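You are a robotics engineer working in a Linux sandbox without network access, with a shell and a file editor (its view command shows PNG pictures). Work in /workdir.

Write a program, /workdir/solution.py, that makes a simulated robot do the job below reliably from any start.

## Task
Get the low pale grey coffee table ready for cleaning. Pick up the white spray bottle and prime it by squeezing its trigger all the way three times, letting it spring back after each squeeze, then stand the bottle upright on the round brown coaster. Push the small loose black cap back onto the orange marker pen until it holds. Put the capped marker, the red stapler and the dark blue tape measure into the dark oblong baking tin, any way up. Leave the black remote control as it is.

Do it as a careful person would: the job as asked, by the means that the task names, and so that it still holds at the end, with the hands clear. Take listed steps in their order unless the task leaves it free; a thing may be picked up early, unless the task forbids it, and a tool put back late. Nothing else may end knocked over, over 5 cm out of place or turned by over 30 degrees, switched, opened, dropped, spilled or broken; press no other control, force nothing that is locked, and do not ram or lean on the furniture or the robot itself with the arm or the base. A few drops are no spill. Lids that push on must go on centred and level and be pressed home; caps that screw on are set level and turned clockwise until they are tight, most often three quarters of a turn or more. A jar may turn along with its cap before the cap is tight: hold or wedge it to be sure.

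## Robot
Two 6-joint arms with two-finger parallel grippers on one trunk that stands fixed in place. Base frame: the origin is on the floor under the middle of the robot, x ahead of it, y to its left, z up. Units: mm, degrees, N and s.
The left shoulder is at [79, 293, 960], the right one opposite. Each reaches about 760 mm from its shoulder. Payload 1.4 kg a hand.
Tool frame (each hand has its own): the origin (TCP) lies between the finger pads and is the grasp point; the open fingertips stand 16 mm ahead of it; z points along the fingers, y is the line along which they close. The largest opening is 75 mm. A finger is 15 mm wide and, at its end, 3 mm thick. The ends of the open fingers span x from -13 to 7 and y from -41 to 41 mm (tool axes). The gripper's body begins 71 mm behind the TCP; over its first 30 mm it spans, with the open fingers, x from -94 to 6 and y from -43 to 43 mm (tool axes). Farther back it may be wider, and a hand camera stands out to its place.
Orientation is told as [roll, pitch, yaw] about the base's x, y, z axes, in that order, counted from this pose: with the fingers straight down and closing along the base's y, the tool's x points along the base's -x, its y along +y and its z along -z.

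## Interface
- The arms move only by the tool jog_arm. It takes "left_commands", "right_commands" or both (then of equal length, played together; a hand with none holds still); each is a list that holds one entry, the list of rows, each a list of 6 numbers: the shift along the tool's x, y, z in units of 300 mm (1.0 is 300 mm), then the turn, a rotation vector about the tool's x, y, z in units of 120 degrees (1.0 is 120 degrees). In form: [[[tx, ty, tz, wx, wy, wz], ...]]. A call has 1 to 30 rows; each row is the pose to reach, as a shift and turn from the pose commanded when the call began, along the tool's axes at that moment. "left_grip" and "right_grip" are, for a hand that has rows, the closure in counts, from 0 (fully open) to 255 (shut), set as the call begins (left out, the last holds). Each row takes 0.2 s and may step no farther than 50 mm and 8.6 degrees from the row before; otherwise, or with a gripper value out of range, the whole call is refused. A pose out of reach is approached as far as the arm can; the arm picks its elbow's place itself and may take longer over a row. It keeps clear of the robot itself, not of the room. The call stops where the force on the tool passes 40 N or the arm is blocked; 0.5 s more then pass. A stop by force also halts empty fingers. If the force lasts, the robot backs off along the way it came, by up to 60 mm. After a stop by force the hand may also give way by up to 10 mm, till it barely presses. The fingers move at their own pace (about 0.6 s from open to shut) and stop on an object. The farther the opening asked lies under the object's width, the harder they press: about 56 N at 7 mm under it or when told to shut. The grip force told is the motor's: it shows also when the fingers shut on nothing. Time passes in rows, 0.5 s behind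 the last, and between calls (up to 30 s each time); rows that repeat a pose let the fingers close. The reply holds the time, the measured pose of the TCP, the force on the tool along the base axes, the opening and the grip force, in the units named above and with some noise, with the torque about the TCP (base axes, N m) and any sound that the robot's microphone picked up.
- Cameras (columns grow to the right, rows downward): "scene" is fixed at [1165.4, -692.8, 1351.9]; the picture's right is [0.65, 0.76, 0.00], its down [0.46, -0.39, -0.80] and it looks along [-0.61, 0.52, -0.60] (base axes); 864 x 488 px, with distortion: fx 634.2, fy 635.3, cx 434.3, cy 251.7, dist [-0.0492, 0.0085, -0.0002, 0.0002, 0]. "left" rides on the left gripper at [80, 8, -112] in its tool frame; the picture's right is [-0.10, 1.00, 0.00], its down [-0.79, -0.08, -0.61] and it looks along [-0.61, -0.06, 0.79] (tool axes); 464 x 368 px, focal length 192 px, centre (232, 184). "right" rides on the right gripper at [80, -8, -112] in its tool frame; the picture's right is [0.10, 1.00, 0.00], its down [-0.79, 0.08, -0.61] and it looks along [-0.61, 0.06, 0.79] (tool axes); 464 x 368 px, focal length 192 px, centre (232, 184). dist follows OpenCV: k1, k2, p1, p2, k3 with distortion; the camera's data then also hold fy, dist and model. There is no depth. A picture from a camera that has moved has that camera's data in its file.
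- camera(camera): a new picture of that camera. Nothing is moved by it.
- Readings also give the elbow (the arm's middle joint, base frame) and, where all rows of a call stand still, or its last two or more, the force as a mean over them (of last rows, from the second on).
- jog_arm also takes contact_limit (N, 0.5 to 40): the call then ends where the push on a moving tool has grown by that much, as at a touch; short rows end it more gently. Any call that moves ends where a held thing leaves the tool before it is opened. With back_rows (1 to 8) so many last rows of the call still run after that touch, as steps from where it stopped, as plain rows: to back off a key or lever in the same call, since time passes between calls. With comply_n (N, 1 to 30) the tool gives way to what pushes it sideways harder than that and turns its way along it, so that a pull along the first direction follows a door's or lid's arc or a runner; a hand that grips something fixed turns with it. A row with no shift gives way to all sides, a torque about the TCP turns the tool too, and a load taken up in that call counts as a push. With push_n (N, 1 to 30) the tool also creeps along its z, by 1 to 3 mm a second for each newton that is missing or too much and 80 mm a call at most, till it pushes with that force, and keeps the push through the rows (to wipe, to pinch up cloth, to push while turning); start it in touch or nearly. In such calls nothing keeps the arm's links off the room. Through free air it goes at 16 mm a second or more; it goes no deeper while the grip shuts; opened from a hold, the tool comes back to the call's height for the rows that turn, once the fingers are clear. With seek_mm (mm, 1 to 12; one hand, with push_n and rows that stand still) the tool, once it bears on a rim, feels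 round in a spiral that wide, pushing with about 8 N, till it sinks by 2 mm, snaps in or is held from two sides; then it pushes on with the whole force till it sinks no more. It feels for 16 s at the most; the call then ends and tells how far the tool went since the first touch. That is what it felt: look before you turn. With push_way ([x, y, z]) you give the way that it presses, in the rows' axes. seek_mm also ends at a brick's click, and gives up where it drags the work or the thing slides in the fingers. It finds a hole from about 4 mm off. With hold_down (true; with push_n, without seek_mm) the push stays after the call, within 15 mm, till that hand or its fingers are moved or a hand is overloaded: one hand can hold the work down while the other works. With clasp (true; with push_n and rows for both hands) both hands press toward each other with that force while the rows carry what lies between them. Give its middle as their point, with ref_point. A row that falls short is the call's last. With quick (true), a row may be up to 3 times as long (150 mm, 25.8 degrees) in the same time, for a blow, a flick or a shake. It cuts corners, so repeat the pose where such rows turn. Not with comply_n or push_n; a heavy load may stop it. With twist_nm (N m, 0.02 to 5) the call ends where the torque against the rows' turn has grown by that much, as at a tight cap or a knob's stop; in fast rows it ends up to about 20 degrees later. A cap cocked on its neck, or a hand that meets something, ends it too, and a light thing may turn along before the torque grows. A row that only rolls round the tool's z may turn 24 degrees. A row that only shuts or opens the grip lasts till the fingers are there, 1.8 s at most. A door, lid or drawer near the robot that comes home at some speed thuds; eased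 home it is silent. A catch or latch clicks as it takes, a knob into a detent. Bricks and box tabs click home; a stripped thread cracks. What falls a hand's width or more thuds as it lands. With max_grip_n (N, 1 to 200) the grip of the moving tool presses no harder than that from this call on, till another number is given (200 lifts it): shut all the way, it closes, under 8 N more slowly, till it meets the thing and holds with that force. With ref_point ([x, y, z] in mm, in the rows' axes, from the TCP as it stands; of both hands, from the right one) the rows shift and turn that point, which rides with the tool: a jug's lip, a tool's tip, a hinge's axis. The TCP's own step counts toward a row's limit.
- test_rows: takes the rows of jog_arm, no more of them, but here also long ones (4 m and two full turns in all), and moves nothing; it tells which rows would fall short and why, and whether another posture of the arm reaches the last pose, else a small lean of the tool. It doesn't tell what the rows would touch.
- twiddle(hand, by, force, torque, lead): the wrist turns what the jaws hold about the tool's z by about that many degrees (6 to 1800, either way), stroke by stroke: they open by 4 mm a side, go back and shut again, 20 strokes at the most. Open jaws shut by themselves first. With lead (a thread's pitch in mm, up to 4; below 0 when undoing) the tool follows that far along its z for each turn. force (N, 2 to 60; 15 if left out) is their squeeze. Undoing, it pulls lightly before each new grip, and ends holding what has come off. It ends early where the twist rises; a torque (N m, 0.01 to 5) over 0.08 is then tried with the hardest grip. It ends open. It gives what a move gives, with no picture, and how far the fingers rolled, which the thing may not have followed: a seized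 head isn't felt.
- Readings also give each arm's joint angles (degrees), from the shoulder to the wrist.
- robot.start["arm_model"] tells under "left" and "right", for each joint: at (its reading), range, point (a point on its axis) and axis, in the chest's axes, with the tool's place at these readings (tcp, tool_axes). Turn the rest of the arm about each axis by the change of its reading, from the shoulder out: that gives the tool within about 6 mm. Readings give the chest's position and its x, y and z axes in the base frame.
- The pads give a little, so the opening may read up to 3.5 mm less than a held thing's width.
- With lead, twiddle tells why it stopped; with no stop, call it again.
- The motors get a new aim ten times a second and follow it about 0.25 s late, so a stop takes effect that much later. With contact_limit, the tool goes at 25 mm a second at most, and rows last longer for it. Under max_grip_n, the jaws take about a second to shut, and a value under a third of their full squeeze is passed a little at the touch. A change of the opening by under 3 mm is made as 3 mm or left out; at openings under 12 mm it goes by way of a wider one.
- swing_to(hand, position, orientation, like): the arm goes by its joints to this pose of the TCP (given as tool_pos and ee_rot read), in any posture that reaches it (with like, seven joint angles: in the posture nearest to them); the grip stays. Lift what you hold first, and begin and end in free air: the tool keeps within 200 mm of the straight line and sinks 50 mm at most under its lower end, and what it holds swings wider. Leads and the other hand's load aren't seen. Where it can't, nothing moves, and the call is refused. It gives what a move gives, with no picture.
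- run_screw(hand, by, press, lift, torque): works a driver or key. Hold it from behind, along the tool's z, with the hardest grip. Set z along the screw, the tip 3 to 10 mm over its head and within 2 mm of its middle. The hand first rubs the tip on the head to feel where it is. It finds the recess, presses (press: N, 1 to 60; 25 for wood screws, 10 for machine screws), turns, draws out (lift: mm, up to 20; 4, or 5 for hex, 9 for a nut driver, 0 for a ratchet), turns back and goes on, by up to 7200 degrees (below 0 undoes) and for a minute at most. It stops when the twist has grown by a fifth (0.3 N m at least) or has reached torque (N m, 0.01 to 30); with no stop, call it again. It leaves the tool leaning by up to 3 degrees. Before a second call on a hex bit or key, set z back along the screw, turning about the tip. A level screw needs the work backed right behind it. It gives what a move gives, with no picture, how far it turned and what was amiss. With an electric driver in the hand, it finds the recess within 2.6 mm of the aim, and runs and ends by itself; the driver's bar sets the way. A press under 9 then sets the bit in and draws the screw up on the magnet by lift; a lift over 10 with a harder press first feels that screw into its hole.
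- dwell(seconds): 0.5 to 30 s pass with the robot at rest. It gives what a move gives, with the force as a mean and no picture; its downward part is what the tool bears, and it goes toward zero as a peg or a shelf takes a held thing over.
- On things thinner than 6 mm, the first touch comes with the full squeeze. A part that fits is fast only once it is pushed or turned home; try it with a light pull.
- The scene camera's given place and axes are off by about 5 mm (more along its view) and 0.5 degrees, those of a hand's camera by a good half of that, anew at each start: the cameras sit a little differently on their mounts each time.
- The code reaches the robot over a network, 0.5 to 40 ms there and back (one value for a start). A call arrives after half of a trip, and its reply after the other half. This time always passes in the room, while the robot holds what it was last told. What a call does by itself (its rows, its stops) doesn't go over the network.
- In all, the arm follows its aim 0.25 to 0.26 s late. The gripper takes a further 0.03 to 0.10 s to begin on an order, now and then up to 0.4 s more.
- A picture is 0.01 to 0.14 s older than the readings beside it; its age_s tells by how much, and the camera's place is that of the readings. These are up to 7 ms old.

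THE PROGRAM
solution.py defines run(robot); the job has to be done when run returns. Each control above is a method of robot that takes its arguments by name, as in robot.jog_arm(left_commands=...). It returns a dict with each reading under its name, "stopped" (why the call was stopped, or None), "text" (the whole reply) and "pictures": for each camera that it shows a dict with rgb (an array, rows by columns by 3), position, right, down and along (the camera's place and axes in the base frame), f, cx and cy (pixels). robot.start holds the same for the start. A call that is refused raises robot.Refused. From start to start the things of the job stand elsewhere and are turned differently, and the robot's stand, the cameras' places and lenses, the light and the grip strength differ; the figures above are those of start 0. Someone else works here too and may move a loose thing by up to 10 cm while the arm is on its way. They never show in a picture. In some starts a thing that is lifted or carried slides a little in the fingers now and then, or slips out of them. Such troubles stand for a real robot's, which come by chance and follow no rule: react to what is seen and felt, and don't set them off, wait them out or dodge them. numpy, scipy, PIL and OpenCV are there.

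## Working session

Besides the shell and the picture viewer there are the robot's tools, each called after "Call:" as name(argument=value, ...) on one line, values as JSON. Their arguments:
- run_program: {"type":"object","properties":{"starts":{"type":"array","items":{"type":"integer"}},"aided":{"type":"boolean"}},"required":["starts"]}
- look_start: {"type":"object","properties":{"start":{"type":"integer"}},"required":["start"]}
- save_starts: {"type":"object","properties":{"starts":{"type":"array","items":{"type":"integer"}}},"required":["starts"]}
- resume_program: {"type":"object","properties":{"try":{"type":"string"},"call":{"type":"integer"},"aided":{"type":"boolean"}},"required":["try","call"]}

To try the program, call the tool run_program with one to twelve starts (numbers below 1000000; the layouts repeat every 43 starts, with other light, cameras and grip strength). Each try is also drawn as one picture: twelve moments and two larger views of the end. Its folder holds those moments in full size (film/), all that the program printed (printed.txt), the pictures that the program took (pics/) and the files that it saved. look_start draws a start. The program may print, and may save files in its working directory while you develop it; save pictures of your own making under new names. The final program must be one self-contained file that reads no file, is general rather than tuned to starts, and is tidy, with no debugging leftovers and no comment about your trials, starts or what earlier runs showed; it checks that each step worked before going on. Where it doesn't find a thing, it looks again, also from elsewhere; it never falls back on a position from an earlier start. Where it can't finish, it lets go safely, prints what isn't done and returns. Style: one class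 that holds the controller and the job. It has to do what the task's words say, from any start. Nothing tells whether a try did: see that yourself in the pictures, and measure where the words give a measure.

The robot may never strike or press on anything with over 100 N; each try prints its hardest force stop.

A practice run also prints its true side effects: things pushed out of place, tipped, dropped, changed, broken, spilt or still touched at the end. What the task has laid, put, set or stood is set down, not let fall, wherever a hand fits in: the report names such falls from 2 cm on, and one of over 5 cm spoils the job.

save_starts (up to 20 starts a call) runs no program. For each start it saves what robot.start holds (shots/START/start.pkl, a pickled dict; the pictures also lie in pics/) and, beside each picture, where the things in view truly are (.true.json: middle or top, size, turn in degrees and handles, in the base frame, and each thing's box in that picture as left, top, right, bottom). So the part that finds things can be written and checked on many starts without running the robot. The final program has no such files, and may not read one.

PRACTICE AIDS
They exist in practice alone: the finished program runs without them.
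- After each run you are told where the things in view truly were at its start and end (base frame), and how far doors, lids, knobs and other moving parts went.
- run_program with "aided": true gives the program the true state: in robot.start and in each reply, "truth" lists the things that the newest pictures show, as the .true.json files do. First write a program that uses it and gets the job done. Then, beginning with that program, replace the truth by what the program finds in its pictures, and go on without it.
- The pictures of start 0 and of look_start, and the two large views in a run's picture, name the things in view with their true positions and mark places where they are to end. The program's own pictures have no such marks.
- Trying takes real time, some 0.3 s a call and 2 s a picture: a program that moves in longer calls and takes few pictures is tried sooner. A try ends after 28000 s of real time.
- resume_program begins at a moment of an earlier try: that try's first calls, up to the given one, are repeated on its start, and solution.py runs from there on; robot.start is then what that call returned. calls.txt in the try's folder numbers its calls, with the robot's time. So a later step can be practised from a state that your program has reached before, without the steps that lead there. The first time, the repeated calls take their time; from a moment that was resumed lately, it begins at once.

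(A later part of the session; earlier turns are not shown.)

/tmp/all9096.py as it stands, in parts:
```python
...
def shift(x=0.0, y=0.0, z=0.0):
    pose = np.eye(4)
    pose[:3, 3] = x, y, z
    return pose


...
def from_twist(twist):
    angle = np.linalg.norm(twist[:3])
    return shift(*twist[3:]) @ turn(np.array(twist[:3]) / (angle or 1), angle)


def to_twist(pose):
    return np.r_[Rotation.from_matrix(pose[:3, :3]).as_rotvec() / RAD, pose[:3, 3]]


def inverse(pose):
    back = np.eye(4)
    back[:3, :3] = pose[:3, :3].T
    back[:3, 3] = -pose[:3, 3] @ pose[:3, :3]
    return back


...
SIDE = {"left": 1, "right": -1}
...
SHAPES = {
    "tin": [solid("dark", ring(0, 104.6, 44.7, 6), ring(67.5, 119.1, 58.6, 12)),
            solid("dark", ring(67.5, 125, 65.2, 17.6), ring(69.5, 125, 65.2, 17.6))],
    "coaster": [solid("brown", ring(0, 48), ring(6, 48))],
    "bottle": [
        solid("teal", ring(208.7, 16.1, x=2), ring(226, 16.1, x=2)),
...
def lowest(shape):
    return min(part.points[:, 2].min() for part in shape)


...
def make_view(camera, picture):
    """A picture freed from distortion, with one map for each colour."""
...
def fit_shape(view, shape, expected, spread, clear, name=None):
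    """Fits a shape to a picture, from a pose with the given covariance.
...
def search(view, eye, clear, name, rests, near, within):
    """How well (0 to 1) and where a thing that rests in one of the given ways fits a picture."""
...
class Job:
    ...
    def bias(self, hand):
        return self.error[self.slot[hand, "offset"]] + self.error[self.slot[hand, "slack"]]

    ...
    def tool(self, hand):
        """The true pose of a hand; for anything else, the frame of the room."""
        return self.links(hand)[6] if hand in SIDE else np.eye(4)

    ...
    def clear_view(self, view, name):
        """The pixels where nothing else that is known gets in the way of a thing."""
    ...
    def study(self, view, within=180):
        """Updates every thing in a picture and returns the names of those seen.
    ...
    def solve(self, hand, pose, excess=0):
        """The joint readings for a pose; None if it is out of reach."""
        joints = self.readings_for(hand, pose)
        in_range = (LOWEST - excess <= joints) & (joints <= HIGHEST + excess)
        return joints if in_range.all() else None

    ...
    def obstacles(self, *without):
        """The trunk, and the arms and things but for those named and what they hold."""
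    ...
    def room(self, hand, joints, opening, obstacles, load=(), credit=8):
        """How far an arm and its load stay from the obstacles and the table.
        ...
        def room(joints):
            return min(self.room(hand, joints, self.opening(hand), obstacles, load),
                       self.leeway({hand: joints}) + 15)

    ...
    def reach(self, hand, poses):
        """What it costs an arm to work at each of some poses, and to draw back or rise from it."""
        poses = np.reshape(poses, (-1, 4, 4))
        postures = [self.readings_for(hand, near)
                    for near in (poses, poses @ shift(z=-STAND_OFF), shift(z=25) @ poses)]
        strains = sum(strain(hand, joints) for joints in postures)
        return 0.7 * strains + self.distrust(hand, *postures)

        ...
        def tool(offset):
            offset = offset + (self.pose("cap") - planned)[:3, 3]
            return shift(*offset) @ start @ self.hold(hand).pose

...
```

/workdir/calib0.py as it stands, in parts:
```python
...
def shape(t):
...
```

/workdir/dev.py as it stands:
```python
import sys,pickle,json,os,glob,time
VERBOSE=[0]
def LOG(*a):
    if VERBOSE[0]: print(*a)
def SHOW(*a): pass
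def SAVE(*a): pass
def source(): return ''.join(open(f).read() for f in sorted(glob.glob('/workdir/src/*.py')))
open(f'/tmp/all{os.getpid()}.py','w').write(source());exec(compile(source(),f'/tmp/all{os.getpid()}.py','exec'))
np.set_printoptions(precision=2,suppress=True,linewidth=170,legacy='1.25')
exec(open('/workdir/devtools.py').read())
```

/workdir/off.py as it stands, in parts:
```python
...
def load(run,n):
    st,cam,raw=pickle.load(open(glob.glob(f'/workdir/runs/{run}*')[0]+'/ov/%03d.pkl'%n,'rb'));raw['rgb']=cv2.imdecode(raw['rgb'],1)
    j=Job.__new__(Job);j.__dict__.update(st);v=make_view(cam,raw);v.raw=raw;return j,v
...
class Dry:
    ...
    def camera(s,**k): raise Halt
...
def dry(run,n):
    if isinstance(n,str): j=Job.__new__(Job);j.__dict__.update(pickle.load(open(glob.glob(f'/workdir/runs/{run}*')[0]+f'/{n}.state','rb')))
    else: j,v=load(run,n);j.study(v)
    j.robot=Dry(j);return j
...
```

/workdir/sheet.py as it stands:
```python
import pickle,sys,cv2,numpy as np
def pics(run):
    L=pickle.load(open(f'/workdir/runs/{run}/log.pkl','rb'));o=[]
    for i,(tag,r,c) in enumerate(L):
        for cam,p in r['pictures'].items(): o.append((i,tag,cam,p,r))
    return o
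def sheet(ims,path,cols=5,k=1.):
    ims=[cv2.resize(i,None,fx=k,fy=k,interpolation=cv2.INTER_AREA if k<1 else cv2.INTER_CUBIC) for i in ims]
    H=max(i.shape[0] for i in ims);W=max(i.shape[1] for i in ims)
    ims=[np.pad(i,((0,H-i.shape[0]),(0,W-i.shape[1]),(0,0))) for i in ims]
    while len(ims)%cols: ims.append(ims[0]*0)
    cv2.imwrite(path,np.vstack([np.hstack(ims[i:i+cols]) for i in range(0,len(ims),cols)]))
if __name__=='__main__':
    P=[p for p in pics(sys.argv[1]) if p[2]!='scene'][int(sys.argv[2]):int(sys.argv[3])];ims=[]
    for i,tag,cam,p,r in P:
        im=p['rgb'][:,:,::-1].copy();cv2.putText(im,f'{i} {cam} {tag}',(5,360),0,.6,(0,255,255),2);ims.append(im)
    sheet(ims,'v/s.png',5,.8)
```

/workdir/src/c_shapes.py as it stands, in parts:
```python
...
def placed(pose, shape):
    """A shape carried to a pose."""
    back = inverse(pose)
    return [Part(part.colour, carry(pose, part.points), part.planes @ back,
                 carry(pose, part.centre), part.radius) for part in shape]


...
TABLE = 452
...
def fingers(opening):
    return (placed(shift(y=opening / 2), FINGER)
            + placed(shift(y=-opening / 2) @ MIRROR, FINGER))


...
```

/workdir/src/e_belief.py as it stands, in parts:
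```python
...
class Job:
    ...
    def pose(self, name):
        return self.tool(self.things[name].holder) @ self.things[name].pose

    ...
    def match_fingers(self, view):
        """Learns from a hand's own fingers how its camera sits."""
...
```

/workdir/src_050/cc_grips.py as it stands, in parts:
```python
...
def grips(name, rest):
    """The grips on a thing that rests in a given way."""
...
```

View /workdir/v/o.jpg

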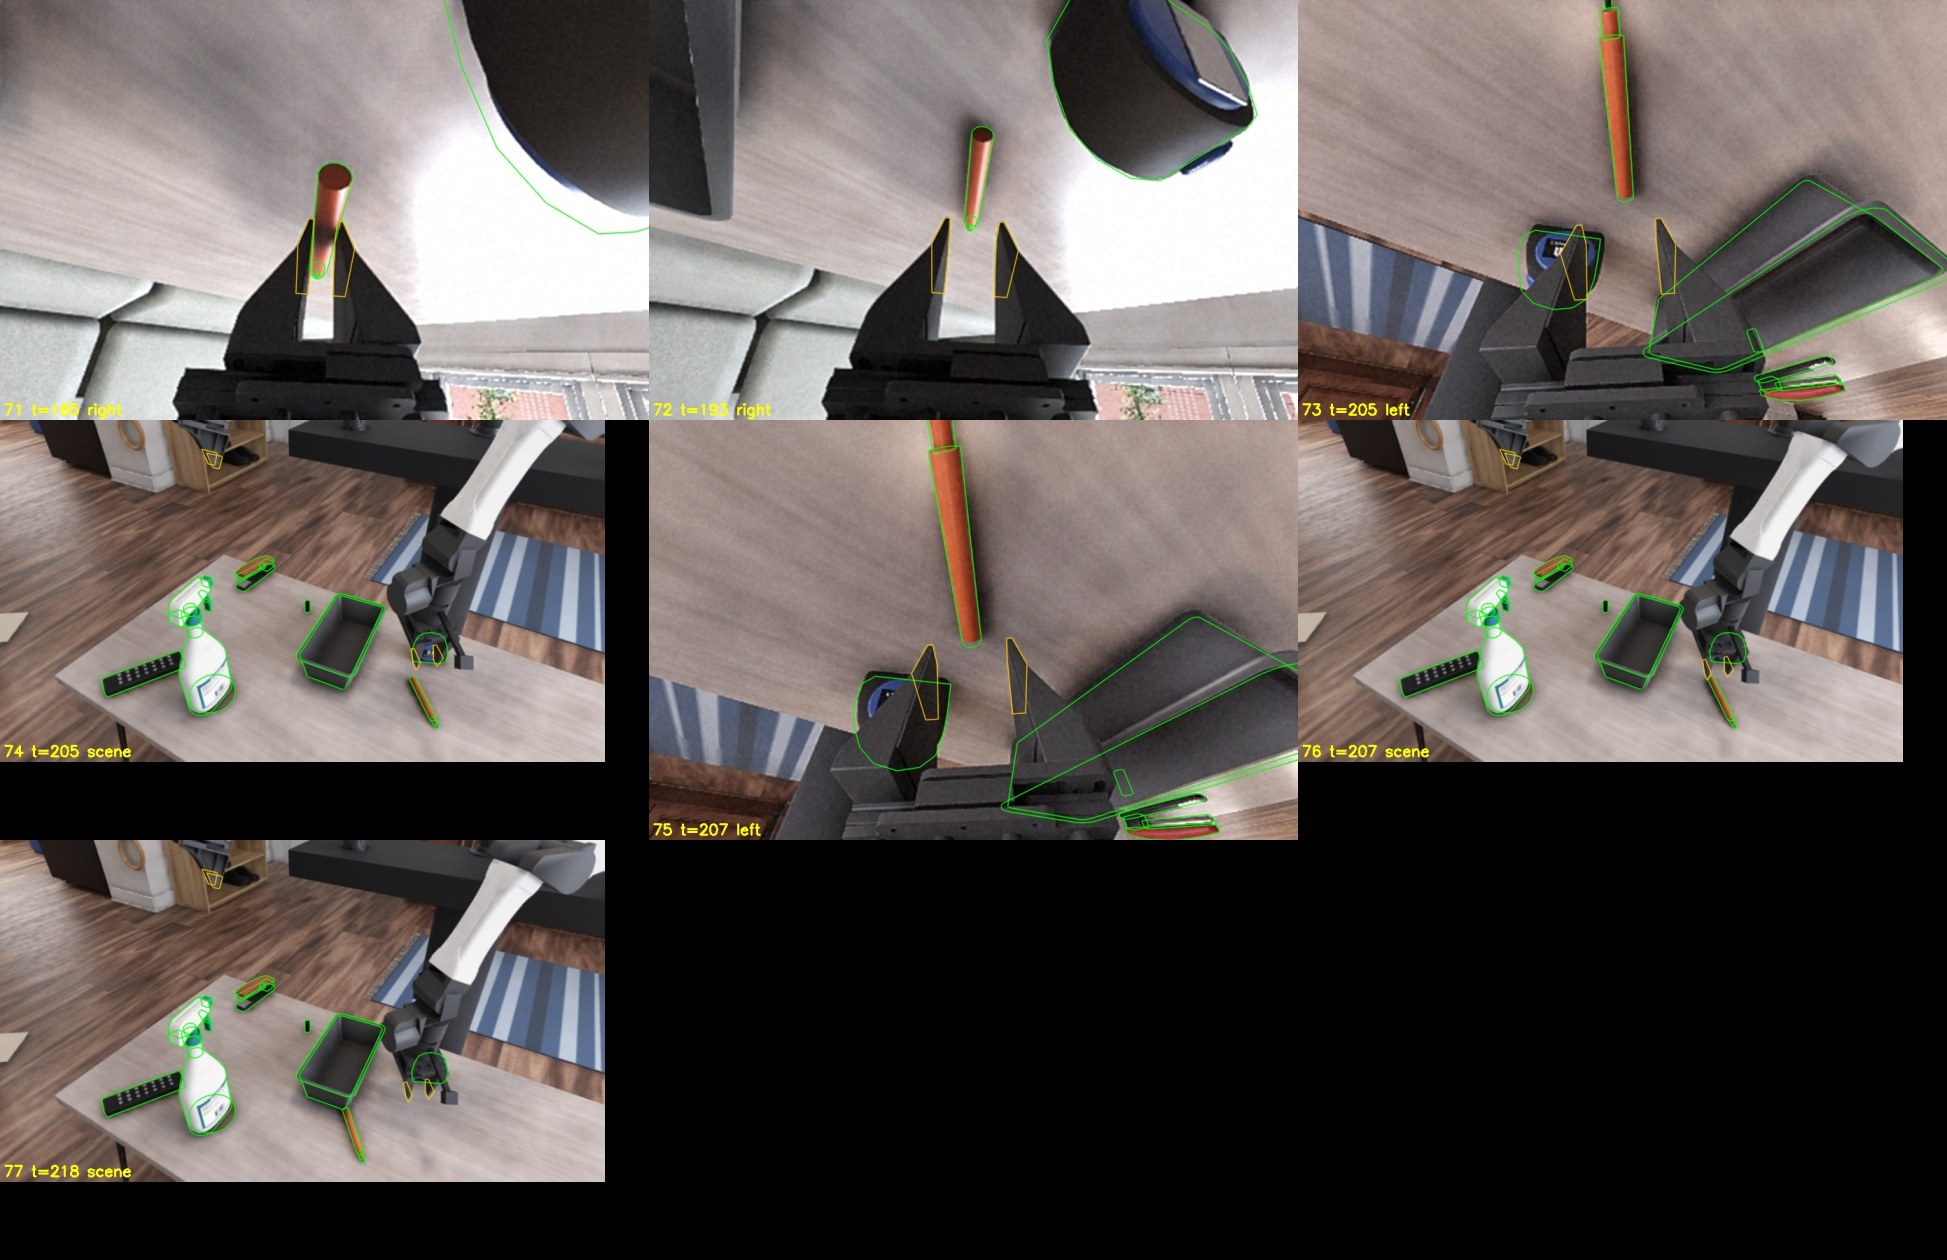

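```bash
cd /workdir; cat src/cc_grips.py | sed -n 1,100p; sed -n 1,45p src/e_belief.py; cat > t_886.py <<'E'
from off import *
j=dry('056_start886',84)
P=j.pose('pen');print(P[:3,3],P[:3,2],j.pose('tin')[:3,3], len(grips('pen',0)))
obst=j.obstacles('pen',*SIDE)
for h in SIDE:
    G=grips('pen',0);c=j.reach(h,P@np.array([g.entry for g in G]))
    print(h,np.isfinite(c).sum())
    rows=[]
    for g,cc in zip(G,c):
        if np.isfinite(cc):
            q=j.solve(h,P@g.entry,2)
            r=[round(j.room(h,j.solve(h,P@g.entry@shift(z=-b),2),g.opening,obst,(),16),1) for b in (0,35,70)]
            rows.append((min(r),r,round(cc,1),round(g.cost,1),g.opening,to_twist(g.pose).round(),q.round()))
    for r in sorted(rows,key=lambda r:-r[0])[:8]: print(r)
E
timeout 200 python t_886.py
```

```text
# A grip has a tool's pose in a thing's axes, as it holds and as it comes in. If
# it comes in askew, the closing fingers turn the thing. One that isn't firm only
# serves to bring a thing nearer. For each way that a thing rests, PADS tells
# where the pads go (x, y, height), the hand's headings, the width and a cost.

Grip = namedtuple("Grip", "pose entry width opening cost firm")
ALONG, ROUND = (0, 180), range(0, 360, 15)
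PADS = {
    ("bottle", 0): [((x, 0, 254 - x / 7), ALONG, 25, abs(x) / 30) for x in (-14, 0, 14)]
    + [((2, 0, z), ROUND, 29.5, 1.5) for z in (187, 194)],
    ("stapler", 0): [((x, 0, 44 - x / 7), ALONG, 35.5, abs(x) / 40) for x in (-25, 0, 25)],
    ("tape", 0): [((x, 0, z), ALONG, 31, abs(x) / 25 + (z - 44) / 15)
                  for x, z in ((0, 44), (-14, 44), (14, 44), (0, 55))],
    ("pen", 0): [((x, 0, 7), ALONG, 13.6, abs(x) / 100) for x in (-46, -35, -22, -10, 20)],
    ("marker", 0): [((x, 0, 7), ALONG, 13.6, abs(x) / 100) for x in (-40, -20, 0, 20)],
    ("cap", 0): [((0, 0, 25), ROUND, 14, 0), ((0, 0, 29), ROUND, 14, 1.5)],
    ("cap", 1): [((0, 0, 7), ALONG, 14, 0)],
}
# A stapler on its side is taken at the hinge, where the fingers can't work it.
for _rest, _side in ((1, -1), (2, 1)):
    PADS["bottle", _rest] = [((2, 190 * _side, 29), (90, 270), 29.5, 0)]
    PADS["stapler", _rest] = [((59, 23 * _side, 20), ALONG, 47.5, 0)]
    PADS["tape", _rest] = [((0, 33.6 * _side, height), ALONG, 66.5, 0) for height in (20, 28)]
    PADS["tape", _rest] += [((-1.2, 33.6 * _side, 24), (90, 270), 69.5, 5)]
YAWS = turn(Z, range(0, 360, 10))
TILTS = (-30, -20, -10, 0, 10, 20, 30, 39, 46, 52, 57, 62, 68, 76, 85)
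# The ways to come in: how far askew, how far leaning to a side, the spare
# opening, and how far the fingers stay short. The crooked ones are for long reaches.
ENTRIES = [(0, 0, 28, 0), (0, 0, 18, 0), (0, 0, 11, 0), (0, 0, 24, 9)]
CROOKED = {"bottle": [(18, 0, 36, 0)],
           "stapler": [(15, 0, 33, 0), (30, 0, 40, 0), (42, 0, 40, 6), (0, 26, 40, 6),
                       (0, 38, 40, 6), (14, 32, 40, 6), (28, 26, 40, 6)],
           "tape": [(15, 0, 33, 0), (30, 0, 44, 6), (0, 26, 40, 6), (0, 38, 40, 6)],
           "pen": [(20, 0, 38, 0), (40, 0, 50, 0), (58, 0, 61, 0)],
           "marker": [(20, 0, 38, 0)],
           "cap": [(0, 0, 24, 12.5)]}


def lowest(shape):
    return min(part.points[:, 2].min() for part in shape)


def hand_shape(pose, opening):
    return placed(pose, ARM[6] + fingers(opening))


@functools.cache
def grips(name, rest):
    """The grips on a thing that rests in a given way."""
    resting, found = RESTS[name][rest], []
    thing = placed(resting, SHAPES[name])
    entries = ENTRIES + sorted({
        entry for askew, lean, spare, short in CROOKED[name] if rest == 0
        for entry in itertools.product((askew, -askew), (lean, -lean), [spare], [short])})
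    for (x, y, height), yaws, width, cost in PADS[name, rest]:
        for yaw, tilt, (askew, lean, spare, short) in itertools.product(yaws, TILTS, entries):
            if short and height < 20:
                continue
            pose = aimed((x, y, TABLE + height + abs(lean) / 13), yaw, tilt)
            pose = spun(pose, lean, turn(Z, yaw)[:3, 0]) @ shift(z=-short)
            pose[2, 3] += max(0, TABLE + 1.5 - lowest(placed(pose, FINGER)))
            entry, opening = spun(pose, askew), min(width + spare, 75)
            hands = [hand_shape(entry @ shift(z=-back), opening) for back in (0, 25)]
            hands.append(hand_shape(pose, width + 8 + abs(lean) / 2))
            if (lowest(hands[0][:4]) > TABLE + 6 and lowest(hands[0]) > TABLE + 1
                    and all(gap(hand, thing, 2) > 1.5 for hand in hands)):
                awkward = ((tilt / 60) ** 2 + max(0, 28 - spare) / 14
                           + (abs(askew) + abs(lean)) / 10 + short / 4)
                found.append(Grip(inverse(resting) @ pose, inverse(resting) @ entry, width, opening,
                                  cost + awkward, not lean and abs(askew) < 25 and short < 10))
    return found


# The hand that works the trigger comes from either side, with its camera up.

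PINCHES = [aimed((-13, 0, 208), yaw, tilt, 180) @ shift(z=-4)
           for yaw in (90, -90) for tilt in (75, 88)]
SQUEEZED = 51  # the opening with the trigger home, at the most
PINCH_FORCE = 35  # N

# As a rake the pen slants down with either end, and passes over the origin.

RAKES = [turn(Y, pitch + dip) @ shift(z=-touch) @ turn(Z, spin)
         for pitch, touch in ((90, 24), (270, -42))
         for dip in (4, 10, 16, 22) for spin in range(0, 360, 15)]
RAKES = [shift(z=3 - lowest(placed(pose, SHAPES["pen"]))) @ pose for pose in RAKES]
RAKE_GAP = 14  # between pen and cap as a stroke begins

# Where the things go in the tin (x, y, yaw), so that all three have room.

SLOTS = {"marker": (-24, -24, 0), "stapler": (-24, 13, 0), "tape": (78, 0, 90)}


@functools.cache
def berths(name, rest, corner):
    """The costs and poses of a thing in the tin's axes: in its slot, for one mirror
    image of the slots, or with none, anywhere in it, and the deeper the better."""
    x, y, yaw = SLOTS[name]
    if corner:
        places = [(abs(nudge) / 20, x * corner[0], (y + nudge) * corner[1], 2)
# What is known of the room and the robot, and how far it is trusted.

PLAIN_THINGS = ("bottle", "stapler", "pen", "coaster", "tin")
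FAINT_THINGS = ("tape", "remote", "cap")
SURE_ENOUGH = {"cap": 0.82, "tin": 0.68, "tape": 0.68}
SURVEY = [(330, 350, 0, 0, 0), (440, 280, -10, 12, 0), (400, 150, -50, 8, -40),
          (310, 130, -30, -5, 30)]
CHEST = shift(z=960)
MIDDLE = np.array([360, 0])
STAND_OFF, RELEASE = 75, 14
CARRY_HEIGHTS = 30, 45, 105
# For each base: from how high a thing is set down on it, and from how high without a check.
DESCENTS = {None: (25, 12), "coaster": (25, 12), "tin": (85, 26)}
CENTRED, ON_COASTER = 14, 28  # how far the bottle may be off the middle of the coaster
ATTEMPTS = 10
FIRST_PUSH, MOST_PUSH = 3, 30  # N
ENTERED = 3.5  # how far short of home the cap reads, at most, once the pen's nose is in
SLACK = 0.25
DOUBTS = {"trunk": [0.5, 1.2, 2.2, 10, 10, 6], ("scene", "mount"): [0.5, 0.5, 0.5, 5, 5, 9]}
for _hand in SIDE:
    DOUBTS[_hand, "offset"] = [2.5] * 6
    DOUBTS[_hand, "slack"] = [SLACK] * 6
    DOUBTS[_hand, "mount"] = [0.25, 0.25, 0.25, 3, 3, 5]


def tool_reading(reply, hand):
    pose = shift(*reply[hand + "_tool_pos"])
    pose[:3, :3] = Rotation.from_euler("xyz", reply[hand + "_ee_rot"], degrees=True).as_matrix()
    return pose @ FINGERS_DOWN


def joint_reading(reply, hand):
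    angles, sign = reply[hand + "_joint angles"], -SIDE[hand]
    return np.array([sign * angles[0], angles[1], angles[3], angles[4],
                     sign * (angles[5] - 90), sign * angles[6]])


def cheapest(options, judge, most, enough=12):
    """The cheapest of the options (cost, details), once a judge has added to their costs.

    The judge sees so many at the most, and none after enough of them passed.
    With none to be judged they count as they are. The cost is infinite if none will do.
    """
    options = sorted(options, key=lambda option: option[0])
    best = options[0] if options and not most else (np.inf, None, None)
[551.85 -39.39 458.78] [0.75 0.66 0.  ] [ 403.22 -137.75  452.77] 796
left 0
right 94
(-7.7, [-7.6, -7.7, -7.2], 2.4, 0.5, 41.6, array([  0.,  60.,   0., -12.,   0., -22.]), array([ 27., 113.,  28.,   9.,  -6., -13.]))
(-8.5, [-8.5, -4.9, -8.4], 0.5, 0.5, 41.6, array([  0.,  51.,   0., -12.,   0., -10.]), array([ 26., 110.,  41.,  -9.,  -8., -12.]))
(-10.1, [-8.5, -7.7, -10.1], 0.5, 1.2, 31.6, array([  0.,  51.,   0., -12.,   0., -10.]), array([ 26., 110.,  41.,  -9.,  -8., -12.]))
(-10.5, [-10.3, -10.5, -9.4], 2.4, 1.2, 31.6, array([  0.,  60.,   0., -12.,   0., -22.]), array([ 27., 113.,  28.,   9.,  -6., -13.]))
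(-11.7, [-8.5, -9.7, -11.7], 0.5, 1.7, 24.6, array([  0.,  51.,   0., -12.,   0., -10.]), array([ 26., 110.,  41.,  -9.,  -8., -12.]))
(-12.5, [-12.1, -12.5, -9.4], 2.4, 1.7, 24.6, array([  0.,  60.,   0., -12.,   0., -22.]), array([ 27., 113.,  28.,   9.,  -6., -13.]))
(-14.2, [-12.8, -14.2, -13.7], 0.1, 0.6, 41.6, array([  0.,  51.,   0., -12.,   0., -22.]), array([ 26., 107.,  49., -14.,  -8., -12.]))
(-14.9, [-14.9, -9.3, -12.5], 0.2, 0.7, 41.6, array([  0.,  44.,   0., -11.,   0., -10.]), array([ 26., 109.,  50., -24., -10., -11.]))
```

```bash
cd /workdir; awk '$2>200 && $2<219' runs/056_start886/calls.txt; cp solution.py /tmp/dev_solution.py; cat > solution.py <<'E'
def run(robot):
    robot.camera(camera="left")
    robot.camera(camera="scene")
    print(robot.start["text"])
E
sed -n 1838,1900p runs/056_start886/log.txt | cut -c1-100
```

```text
152 202.2 s jog_arm
153 202.2 s test_rows
154 205.1 s jog_arm
155 205.1 s camera
156 205.2 s camera
157 205.4 s test_rows
158 207.1 s jog_arm
159 207.2 s camera
160 207.3 s camera
161 207.4 s test_rows
162 209.0 s jog_arm
163 209.0 s test_rows
164 210.3 s jog_arm
165 211.4 s jog_arm
166 211.4 s test_rows
167 213.7 s jog_arm
168 215.0 s jog_arm
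169 216.3 s jog_arm
170 216.3 s test_rows
171 218.1 s jog_arm
172 218.1 s camera
 193.0 PIC 72 right
 193.0 ready pen 0.57
 193.0 ready cap 0.22
 193.0 ready pen 0.57
 205.1 match left tin (0.94, 0.58, 3.0)
 205.1 match left coaster None
 205.1 match left bottle None
 205.1 match left stapler (0.85, 0.77, 4.3)
 205.1 match left pen (0.86, 1.0, 0.5)
 205.1 match left tape (0.57, 0.66, 5.2)
 205.1 match left remote None
 205.1 match left cap None
 205.1 match left coaster None
 205.1 match left bottle None
 205.1 match left tape (0.57, 0.66, 5.2)
 205.1 match left remote None
 205.1 match left cap None
 205.1 nib 0.85 0.84 0.25
 205.1 PIC 73 left
 205.1 match scene tin (0.95, 0.94, 0.2)
 205.1 match scene coaster (1.0, 0.28, 0.0)
 205.1 match scene bottle (1.0, 0.99, 0.0)
 205.1 match scene stapler (0.91, 1.0, 0.0)
 205.1 match scene pen (0.95, 1.0, 11.7)
 205.1 match scene tape None
 205.1 match scene remote (0.59, 0.87, 0.1)
 205.1 match scene cap (1.0, 1.0, 0.0)
 205.1 match scene coaster (1.0, 0.28, 0.0)
 205.1 match scene tape None
 205.1 nib 0.95 0.86 0.25
 205.1 PIC 74 scene
 207.1 glide left 1.7 0.5
 207.1 match left coaster None
 207.1 match left bottle None
 207.1 match left stapler (0.81, 0.33, 0.1)
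 207.1 match left pen (0.82, 0.92, 0.2)
 207.1 match left tape (0.56, 0.5, 0.3)
 207.1 match left remote None
 207.1 match left cap None
 207.1 match left coaster None
 207.1 match left bottle None
 207.1 match left tape (0.56, 0.5, 0.3)
 207.1 match left remote None
 207.1 match left cap None
 207.1 nib 0.89 0.87 0.25
 207.1 PIC 75 left
 207.1 match scene tin (0.95, 0.88, 0.2)
 207.1 match scene coaster (1.0, 0.28, 0.0)
 207.1 match scene bottle (1.0, 0.99, 0.0)
 207.1 match scene stapler (0.92, 1.0, 0.0)
 207.1 match scene pen (0.93, 0.91, 0.1)
 207.1 match scene tape None
 207.1 match scene remote (0.59, 0.87, 0.1)
 207.1 match scene cap (1.0, 1.0, 0.0)
 207.1 match scene coaster (1.0, 0.28, 0.0)
 207.1 match scene tape None
 207.1 nib 0.94 0.94 0.25
 207.1 PIC 76 scene
 209.0 glide left 1.9 0.4
 210.3 glide left 2.6 0.2
 211.4 glide left 1.4 0.2
 213.7 take pen left off [ 0.27  0.   -0.08  0.92 -0.61  1.05] grip [-138.    0. -116.  -12.    0.  
 215.0 width 0.0 13.6 29.0
```

Call:
resume_program(try="056_start886", call=167)

```text
start 886: the program ran to its end; ended at 214 s after 2 calls; force stops 0; side effects: none; picture: runs/057_start886/film.png
truly, at the start (base frame, mm): spray bottle middle [668.0, -209.0, 587.0], turned 1.0 degrees; spray bottle trigger middle [631.0, -210.0, 677.0], turned to -0.0 degrees (shut 0.0, open 20.0); coaster middle [658.0, -325.0, 455.0], turned 164.0 degrees; marker pen middle [437.0, -338.0, 459.0], turned 107.0 degrees; loaf tin middle [409.0, -138.0, 487.0], turned 5.0 degrees; stapler middle [266.0, -496.0, 468.0], turned 175.0 degrees; tape measure middle [327.0, 41.0, 485.0], turned 115.0 degrees; marker cap middle [320.0, -287.0, 467.0], turned 0.0 degrees; stapler arm middle [265.0, -496.0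, 493.0], turned to -0.0 degrees (shut 0.0, open 9.0); coffee table middle [505.0, -37.0, 225.0], turned 0.0 degrees
truly, at the end (base frame, mm): spray bottle middle [661.0, -324.0, 593.0], turned 2.0 degrees; spray bottle trigger middle [625.0, -325.0, 683.0], turned to -0.0 degrees (shut 0.0, open 20.0); coaster middle [658.0, -325.0, 455.0], turned 164.0 degrees; marker pen middle [456.0, 70.0, 459.0], turned -49.0 degrees; loaf tin middle [409.0, -138.0, 487.0], turned 5.0 degrees; stapler middle [266.0, -496.0, 468.0], turned 175.0 degrees; tape measure middle [327.0, 41.0, 485.0], turned 115.0 degrees; coffee table middle [505.0, -37.0, 225.0], turned 0.0 degrees; marker cap middle [320.0, -287.0, 467.0], turned 0.0 degrees; stapler arm middle [265.0, -496.0, 493.0], turned to -0.0 degrees (shut 0.0, open 9.0)
truly, parts that move: spray bottle trigger turns from 0 (shut) to 20 (open) degrees: -0 at the start, -0 to 20 on the way, -0 at the end; stapler arm turns from 0 (shut) to 9 (open) degrees: -0 at the start, -0 to -0 on the way, -0 at the end
t: 213.7
left_tool_pos: [416.3, 28.5, 481.9]
left_ee_rot: [1.9, -10.6, -137.4]
left_wrist_force: [0.6, 1.3, 1.2]
left_moment: [0.03, 0.02, -0.04]
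left_width: 40.9
left_grip_force: 0.1
left_joint angles: [38.8, 97.9, 0.0, 57.0, 24.7, 79.3, -98.3]
left_elbow: [279.0, 123.0, 924.1]
right_tool_pos: [378.3, -485.1, 839.0]
right_ee_rot: [-0.3, -20.7, -30.4]
right_wrist_force: [2.0, -1.0, -0.7]
right_moment: [-0.05, -0.02, -0.04]
right_width: 27.1
right_grip_force: 0.1
right_joint angles: [-30.0, 19.4, 0.0, 115.3, 24.6, 90.5, 0.3]
right_elbow: [152.9, -353.9, 1209.1]
left joints allow a turn about the tool's z of: [10.0, -50.0]
chest position: [-0.2, -0.2, 959.8]
chest axes: [[1.0, 0.0, 0.0], [0.0, 1.0, 0.0], [0.0, 0.0, 1.0]]
```

```bash
cd /workdir; ls runs/057_start886/pics | tail -4; python - <<'E'
import cv2,glob,numpy as np
f=sorted(glob.glob('/workdir/runs/057_start886/pics/*.png'))[-2:]
a,b=[cv2.imread(x) for x in f]
a=cv2.resize(a,None,fx=2.2,fy=2.2,interpolation=cv2.INTER_CUBIC);b=cv2.resize(b[260:420,520:700],None,fx=5,fy=5,interpolation=cv2.INTER_CUBIC)
h=max(a.shape[0],b.shape[0]);o=np.zeros((h,a.shape[1]+b.shape[1],3),np.uint8);o[:a.shape[0],:a.shape[1]]=a;o[:b.shape[0],a.shape[1]:]=b
cv2.imwrite('/workdir/v/o.jpg',np.clip(255*(o/255.)**.75,0,255).astype(np.uint8))
E
cat > t_886b.py <<'E'
from off import *
import json,glob
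from PIL import Image
def info(j,t):
    P=j.pose('pen');R=inverse(j.tool('left'))@P
    print(t,'pen',P[:3,3].round(1),'in tool',R[:3,3].round(1),'bias',j.bias('left').round(1))
for n in (73,74,75,76):
    j,v=load('056_start886',n);info(j,f'{n} before');j.study(v);info(j,f'{n} after')
E
timeout 200 python t_886b.py
```

```text
191_left.json
191_left.png
192_scene.json
192_scene.png
73 before pen [451.5  74.3 458.8] in tool [45.   1.7 78.9] bias [ 1.6  2.1  1.8 -0.6 -0.1  2.7]
73 after pen [455.6  69.8 458.8] in tool [45.8  3.3 83.5] bias [ 1.3  1.5  1.7 -0.4 -0.5  2.7]
74 before pen [455.6  69.8 458.8] in tool [45.8  3.3 83.5] bias [ 1.3  1.5  1.7 -0.4 -0.5  2.7]
74 after pen [452.1  73.6 458.9] in tool [45.7  3.2 84.1] bias [ 1.5  1.2  2.4 -0.4 -0.4  2.4]
75 before pen [452.1  73.6 458.9] in tool [47.7 -1.8 40.3] bias [ 1.5  1.3  2.4 -0.5 -0.3  2.5]
75 after pen [452.1  73.6 458.9] in tool [47.9 -1.4 40.5] bias [ 1.4  1.2  2.4 -0.5 -0.4  2.4]
76 before pen [452.1  73.6 458.9] in tool [47.9 -1.4 40.5] bias [ 1.4  1.2  2.4 -0.5 -0.4  2.4]
76 after pen [452.   73.7 458.9] in tool [47.9 -1.4 40.5] bias [ 1.4  1.2  2.4 -0.5 -0.4  2.4]
```

View /workdir/v/o.jpg

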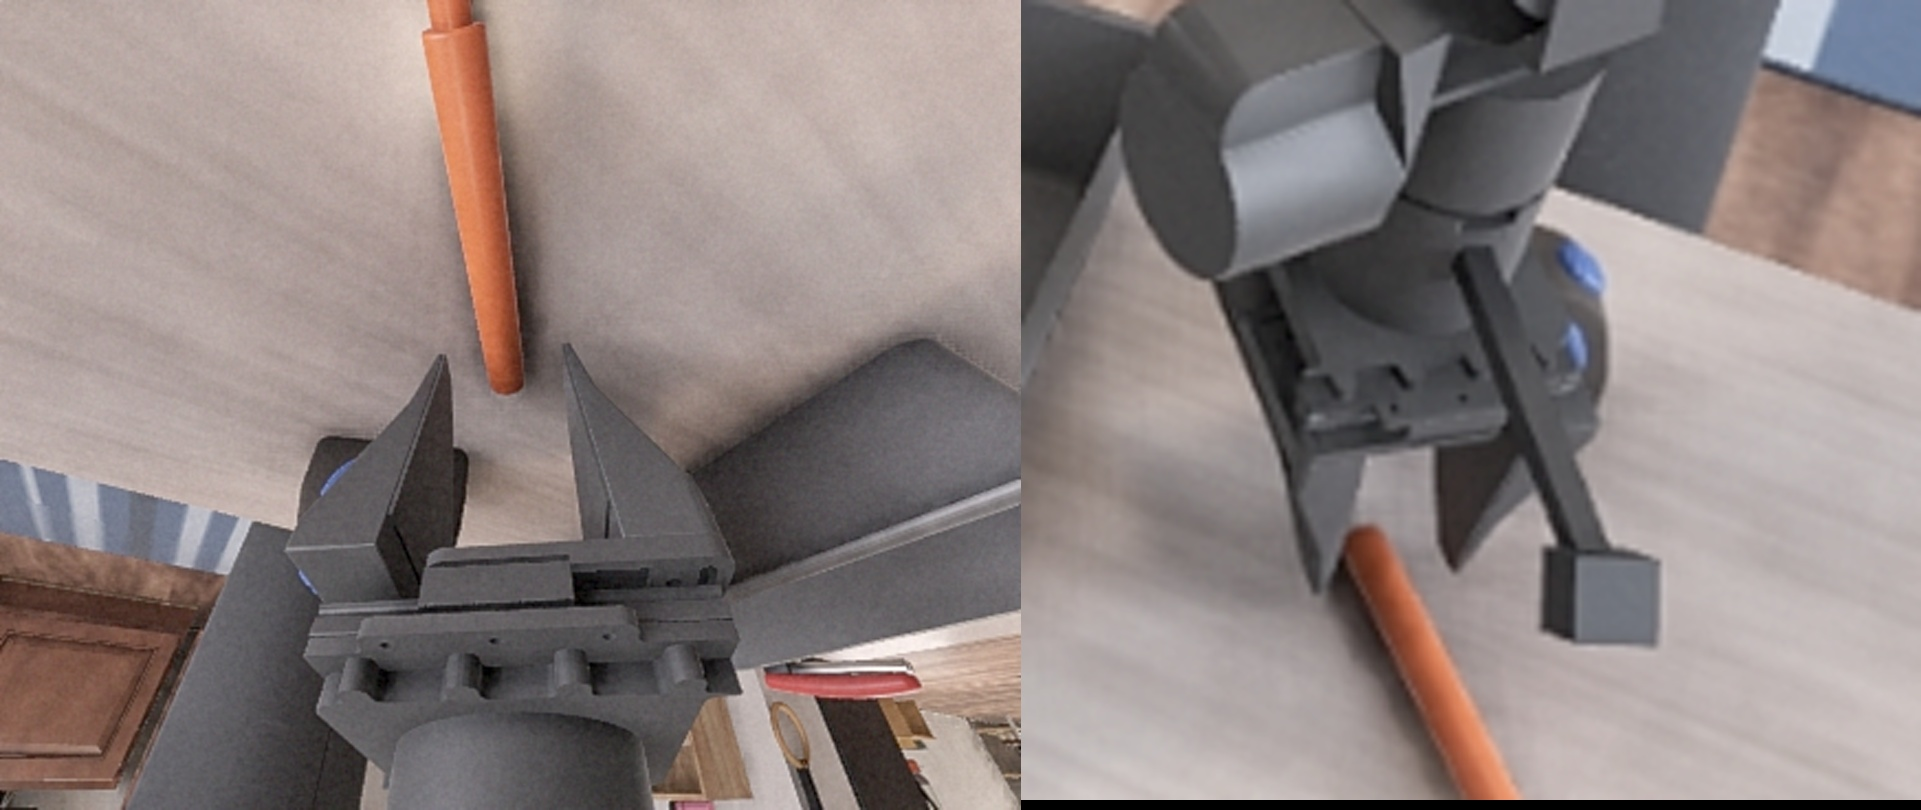

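```bash
cd /workdir; cat > t_886c.py <<'E'
from off import *
import json,glob,re
from PIL import Image
j,v=load('056_start886',76);j.study(v)
a=[38.8, 97.9, 0.0, 57.0, 24.7, 79.3, -98.3]
j.reply=dict(j.reply);j.reply['left_joint angles']=a;j.reply['left_width']=40.9
j.reply['left_tool_pos']=[416.3, 28.5, 481.9];j.reply['left_ee_rot']=[1.9, -10.6, -137.4]
def info(t):
    P=j.pose('pen');T=j.tool('left');R=inverse(T)@P
    f=placed(T,fingers(40.9))
    print(t,'pen',P[:3,3].round(1),'in tool',R[:3,3].round(1),'tool in pen',(inverse(P)@T)[:3,3].round(1),'tips',round(lowest(f[:3])-TABLE,1),round(lowest(f[3:])-TABLE,1),'mount',j.error[j.slot['left','mount']].round(1), 'sd',np.sqrt(np.diag(j.spread)[j.slot['left','mount']]).round(1))
info('before')
ims=[]
for f,c in (('191_left','left'),('192_scene','scene'))*2:
    raw=json.load(open(f'runs/057_start886/pics/{f}.json'));raw['rgb']=np.array(Image.open(f'runs/057_start886/pics/{f}.png').convert('RGB'))
    if c=='left': print({k:v for k,v in raw.items() if k!='rgb'})
    try:
        v=make_view(c,raw);v.raw=raw
        print(j.study(v));info(f)
        if c=='left': j.match_fingers(v);info('fingers')
    except Exception as e: print(repr(e))
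E
timeout 200 python t_886c.py; sed -n '/^FINGER/,/^def arm_shape/p' src/c_shapes.py; grep -n "match_fingers" src/*.py; sed -n 46,160p src/e_belief.py
```

```text
before pen [452.   73.7 458.9] in tool [48.5 -0.6  5.1] tool in pen [-13.4  -0.5 -46.9] tips 3.5 3.3 mount [-0.3 -0.1  0.1  3.2 -0.7 -2.6] sd [0.1 0.2 0.1 0.5 0.4 0.4]
{'position': [491.8, 91.4, 576.5], 'right': [0.6082, -0.7921, 0.0511], 'down': [-0.5526, -0.3764, 0.7436], 'along': [-0.5698, -0.4805, -0.6667], 'f': 191.5, 'cx': 232.0, 'cy': 184.0, 'age_s': 0.116}
{'pen'}
191_left pen [452.   73.7 458.9] in tool [48.6 -0.5  5.8] tool in pen [-14.1  -0.4 -46.9] tips 4.1 3.9 mount [-0.3 -0.1  0.1  3.2 -0.6 -2.7] sd [0.1 0.2 0.1 0.5 0.4 0.4]
fingers pen [452.   73.7 458.9] in tool [48.6 -0.5  5.8] tool in pen [-14.1  -0.4 -46.9] tips 4.1 3.9 mount [-0.3 -0.1  0.1  3.2 -0.6 -2.7] sd [0.1 0.2 0.1 0.5 0.4 0.4]
{'remote', 'bottle', 'pen', 'tin', 'cap', 'stapler'}
192_scene pen [452.   73.7 458.9] in tool [48.6 -0.6  5.8] tool in pen [-14.1  -0.4 -46.9] tips 4.1 3.9 mount [-0.3 -0.1  0.1  3.2 -0.6 -2.7] sd [0.1 0.2 0.1 0.5 0.4 0.4]
{'position': [491.8, 91.4, 576.5], 'right': [0.6082, -0.7921, 0.0511], 'down': [-0.5526, -0.3764, 0.7436], 'along': [-0.5698, -0.4805, -0.6667], 'f': 191.5, 'cx': 232.0, 'cy': 184.0, 'age_s': 0.116}
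{'pen'}
191_left pen [452.   73.7 458.8] in tool [48.9 -0.6  6.4] tool in pen [-14.7  -0.4 -47.1] tips 4.7 4.5 mount [-0.3 -0.1  0.1  3.3 -0.5 -2.7] sd [0.1 0.2 0.1 0.5 0.4 0.4]
fingers pen [452.   73.7 458.8] in tool [48.9 -0.6  6.4] tool in pen [-14.7  -0.4 -47.1] tips 4.7 4.5 mount [-0.3 -0.1  0.1  3.3 -0.5 -2.7] sd [0.1 0.2 0.1 0.5 0.4 0.4]
{'remote', 'bottle', 'pen', 'tin', 'cap', 'stapler'}
192_scene pen [452.   73.7 458.8] in tool [48.9 -0.6  6.4] tool in pen [-14.7  -0.5 -47.1] tips 4.7 4.5 mount [-0.3 -0.1  0.1  3.3 -0.5 -2.7] sd [0.1 0.2 0.1 0.5 0.4 0.4]
FINGER_LEVELS = [(16, -7, 7, 3), (-10, -25, 7.5, 7), (-38, -46, 8, 15.5), (-53, -72, 8, 21),
                 (-71, -94, 8, 24)]
FINGER_RINGS = [box((back, front), (0, thick), (z,)) for z, back, front, thick in FINGER_LEVELS]
FINGER = [solid("dark", *FINGER_RINGS[:2]), solid(None, *FINGER_RINGS[1:3]),
          solid(None, *FINGER_RINGS[2:])]
MIRROR = np.diag([1.0, -1, 1, 1])


def fingers(opening):
    return (placed(shift(y=opening / 2), FINGER)
            + placed(shift(y=-opening / 2) @ MIRROR, FINGER))


def arm_shape(links, opening):
src/e_belief.py:214:    def match_fingers(self, view):
src/f_motion.py:373:                    self.match_fingers(view)
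    for cost, *details in options[:most]:
        if cost + 0.05 >= best[0] or not enough:
            break
        cost += judge(*details)
        enough -= cost < np.inf
        best = min(best, (cost, *details), key=lambda option: option[0])
    return best


def any_grip(*_):
    """The purpose that every hand and grip serves."""
    return 0


class Job:
    """The controller of the two arms, and the job that it does with them."""

    def __init__(self, robot):
        self.robot = robot
        self.reply = robot.start
        self.slot = {key: slice(6 * i, 6 * i + 6) for i, key in enumerate([*DOUBTS, *SHAPES])}
        self.prior = np.diag(np.r_[np.ravel(list(DOUBTS.values())), np.zeros(6 * len(SHAPES))] ** 2)
        self.forget()
        self.packed, self.field = {}, None
        self.squeezes, self.tip, self.troubles, self.heard = 0, np.eye(4), [], ""
        self.random = np.random.default_rng(0)
        self.mounts = {}
        for camera, picture in robot.start["pictures"].items():
            carrier = tool_reading(robot.start, camera) if camera in SIDE else np.eye(4)
            self.mounts[camera] = inverse(carrier) @ make_view(camera, picture).given
        self.arms = {hand: SimpleNamespace(
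            command=tool_reading(robot.start, hand), adrift=True, way=np.zeros(6),
            sag=np.zeros(6), held=None, width=0, rest=0, mishaps=[], pen_tries=0) for hand in SIDE}

    # Where everything is. One Kalman filter holds the errors of the robot's
    # readings and the places of the things, on the table or in a hand.

    def forget(self):
        self.error, self.spread, self.things = np.zeros(len(self.prior)), self.prior.copy(), {}

    def joints(self, hand):
        return joint_reading(self.reply, hand)

    def opening(self, hand):
        return self.reply[hand + "_width"]

    def trunk(self):
        return CHEST @ from_twist(self.error[self.slot["trunk"]]) @ inverse(CHEST)

    def bias(self, hand):
        return self.error[self.slot[hand, "offset"]] + self.error[self.slot[hand, "slack"]]

    def links(self, hand, joints=None):
        """Where the links and the tool truly are at given joint readings."""
        joints = self.joints(hand) if joints is None else joints
        return self.trunk() @ np.array(link_poses(hand, joints + self.bias(hand)))

    def tool(self, hand):
        """The true pose of a hand; for anything else, the frame of the room."""
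        return self.links(hand)[6] if hand in SIDE else np.eye(4)

    def eye(self, camera):
        twist = self.error[self.slot[camera, "mount"]]
        return self.tool(camera) @ self.mounts[camera] @ from_twist(twist)

    def pose(self, name):
        return self.tool(self.things[name].holder) @ self.things[name].pose

    def rates(self, hand, body):
        """How a body that rides on a hand moves with each unknown."""
        rates = np.zeros((6, len(self.error)))
        if hand in SIDE:
            joints = np.array([lever(link, body)[:, axis]
                               for link, (_, axis) in zip(self.links(hand), LINKS)]).T
            rates[:, self.slot[hand, "offset"]] = rates[:, self.slot[hand, "slack"]] = joints
            rates[:, self.slot["trunk"]] = lever(CHEST, body)
        return rates

    def note(self, reply):
        """Takes in new readings. The farther an arm went, the less its old slack tells."""
        for hand in SIDE:
            went = abs(joint_reading(reply, hand) - self.joints(hand)).sum()
            keep = np.exp(-went / 80) * (1 - 0.08 * ramp(went, 0.3, 2))
            slot = self.slot[hand, "slack"]
            self.error[slot] *= keep
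            self.spread[slot] *= keep
            self.spread[:, slot] *= keep
            self.spread[slot, slot] += (1 - keep**2) * SLACK**2 * np.eye(6)
        self.reply = reply
        self.heard += "".join(line for line in reply["text"].splitlines()
                              if line.startswith("heard"))

    def register(self, name, pose, spread, holder=None):
        """Starts afresh with a thing's pose, in the room or in a hand."""
        slot = self.slot[name]
        self.spread[slot] = self.spread[:, slot] = 0
        self.spread[slot, slot] = spread
        thing = self.things.setdefault(name, SimpleNamespace(handled=False, lead=0))
        thing.pose, thing.holder, thing.handled = pose, holder, thing.handled or holder is not None
        thing.sightings, thing.lost, thing.astray, thing.sought = 0, False, False, False

    def lose(self, name):
        """Notes that a thing has surely moved or fallen over, so that only a search finds it."""
        thing = self.things[name]
        thing.lost = thing.astray = thing.handled = True

    def correct(self, rates, weight, pull):
        gain = self.spread @ rates.T @ np.linalg.inv(
            np.eye(len(pull)) + weight @ rates @ self.spread @ rates.T)
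        self.error += gain @ pull
        self.spread -= gain @ weight @ rates @ self.spread
        self.spread = (self.spread + self.spread.T) / 2
        for name, thing in self.things.items():
            thing.pose = thing.pose @ from_twist(self.error[self.slot[name]])
            self.error[self.slot[name]] = 0
```

```bash
cd /workdir; cat >> t_886c.py <<'E'
raw=json.load(open(f'runs/057_start886/pics/191_left.json'));raw['rgb']=np.array(Image.open(f'runs/057_start886/pics/191_left.png').convert('RGB'));v=make_view('left',raw)
eye=j.eye('left');P=j.pose('pen');clear=j.clear_view(v,'pen')
for _ in range(4):
    f=fit_shape(v,SHAPES['pen'],inverse(eye)@P,np.diag([1,.3,0.1,6,6,6.])**2,clear,'pen');P=P@from_twist(f.twist)
    print('free',round(f.quality,2),P[:3,3].round(1),(inverse(P)@j.tool('left'))[:3,3].round(1))
E
timeout 200 python t_886c.py | tail -4; grep -h -A1 "take \(pen\|marker\)" runs/04[4-9]*/log.txt runs/05*/log.txt | python -c "
import sys,re,numpy as np
L=[l for l in sys.stdin if not l.startswith('--')];R=[]
for a,b in zip(L,L[1:]):
    if 'take' in a and 'width' in b:
        off=[float(x) for x in re.search(r'off \[(.*?)\]',a).group(1).split()];R.append((off[5],float(b.split()[2])))
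R=np.array(R);print(len(R),'short',np.percentile(R[:,0],[0,5,25,50,75,95,100]).round(1),'width',np.percentile(R[:,1],[0,1,5,25,50,75,95,100]).round(1));print(sorted(R[:,1])[:10])"; grep -l "missed the \(pen\|marker\)" runs/*/printed.txt; grep -h "missed the" runs/0[3-5]*/printed.txt | grep -o "missed the [a-z]*" | sort | uniq -c
```

```text
free 0.99 [451.4  73.8 453.6] [-19.9  -0.8 -46.7]
free 0.99 [451.4  73.8 453.4] [-20.   -0.8 -46.7]
free 0.99 [451.4  73.8 453.4] [-20.   -0.8 -46.7]
free 0.99 [451.4  73.8 453.4] [-20.1  -0.8 -46.6]
99 short [-1.7 -1.  -0.2  0.3  0.8  2.   3.1] width [ 0.  12.2 12.5 12.6 12.7 12.9 13.  13.3]
[np.float64(0.0), np.float64(12.5), np.float64(12.5), np.float64(12.5), np.float64(12.5), np.float64(12.5), np.float64(12.5), np.float64(12.5), np.float64(12.5), np.float64(12.6)]
runs/056_start886/printed.txt
      1 missed the pen
      9 missed the tape
```

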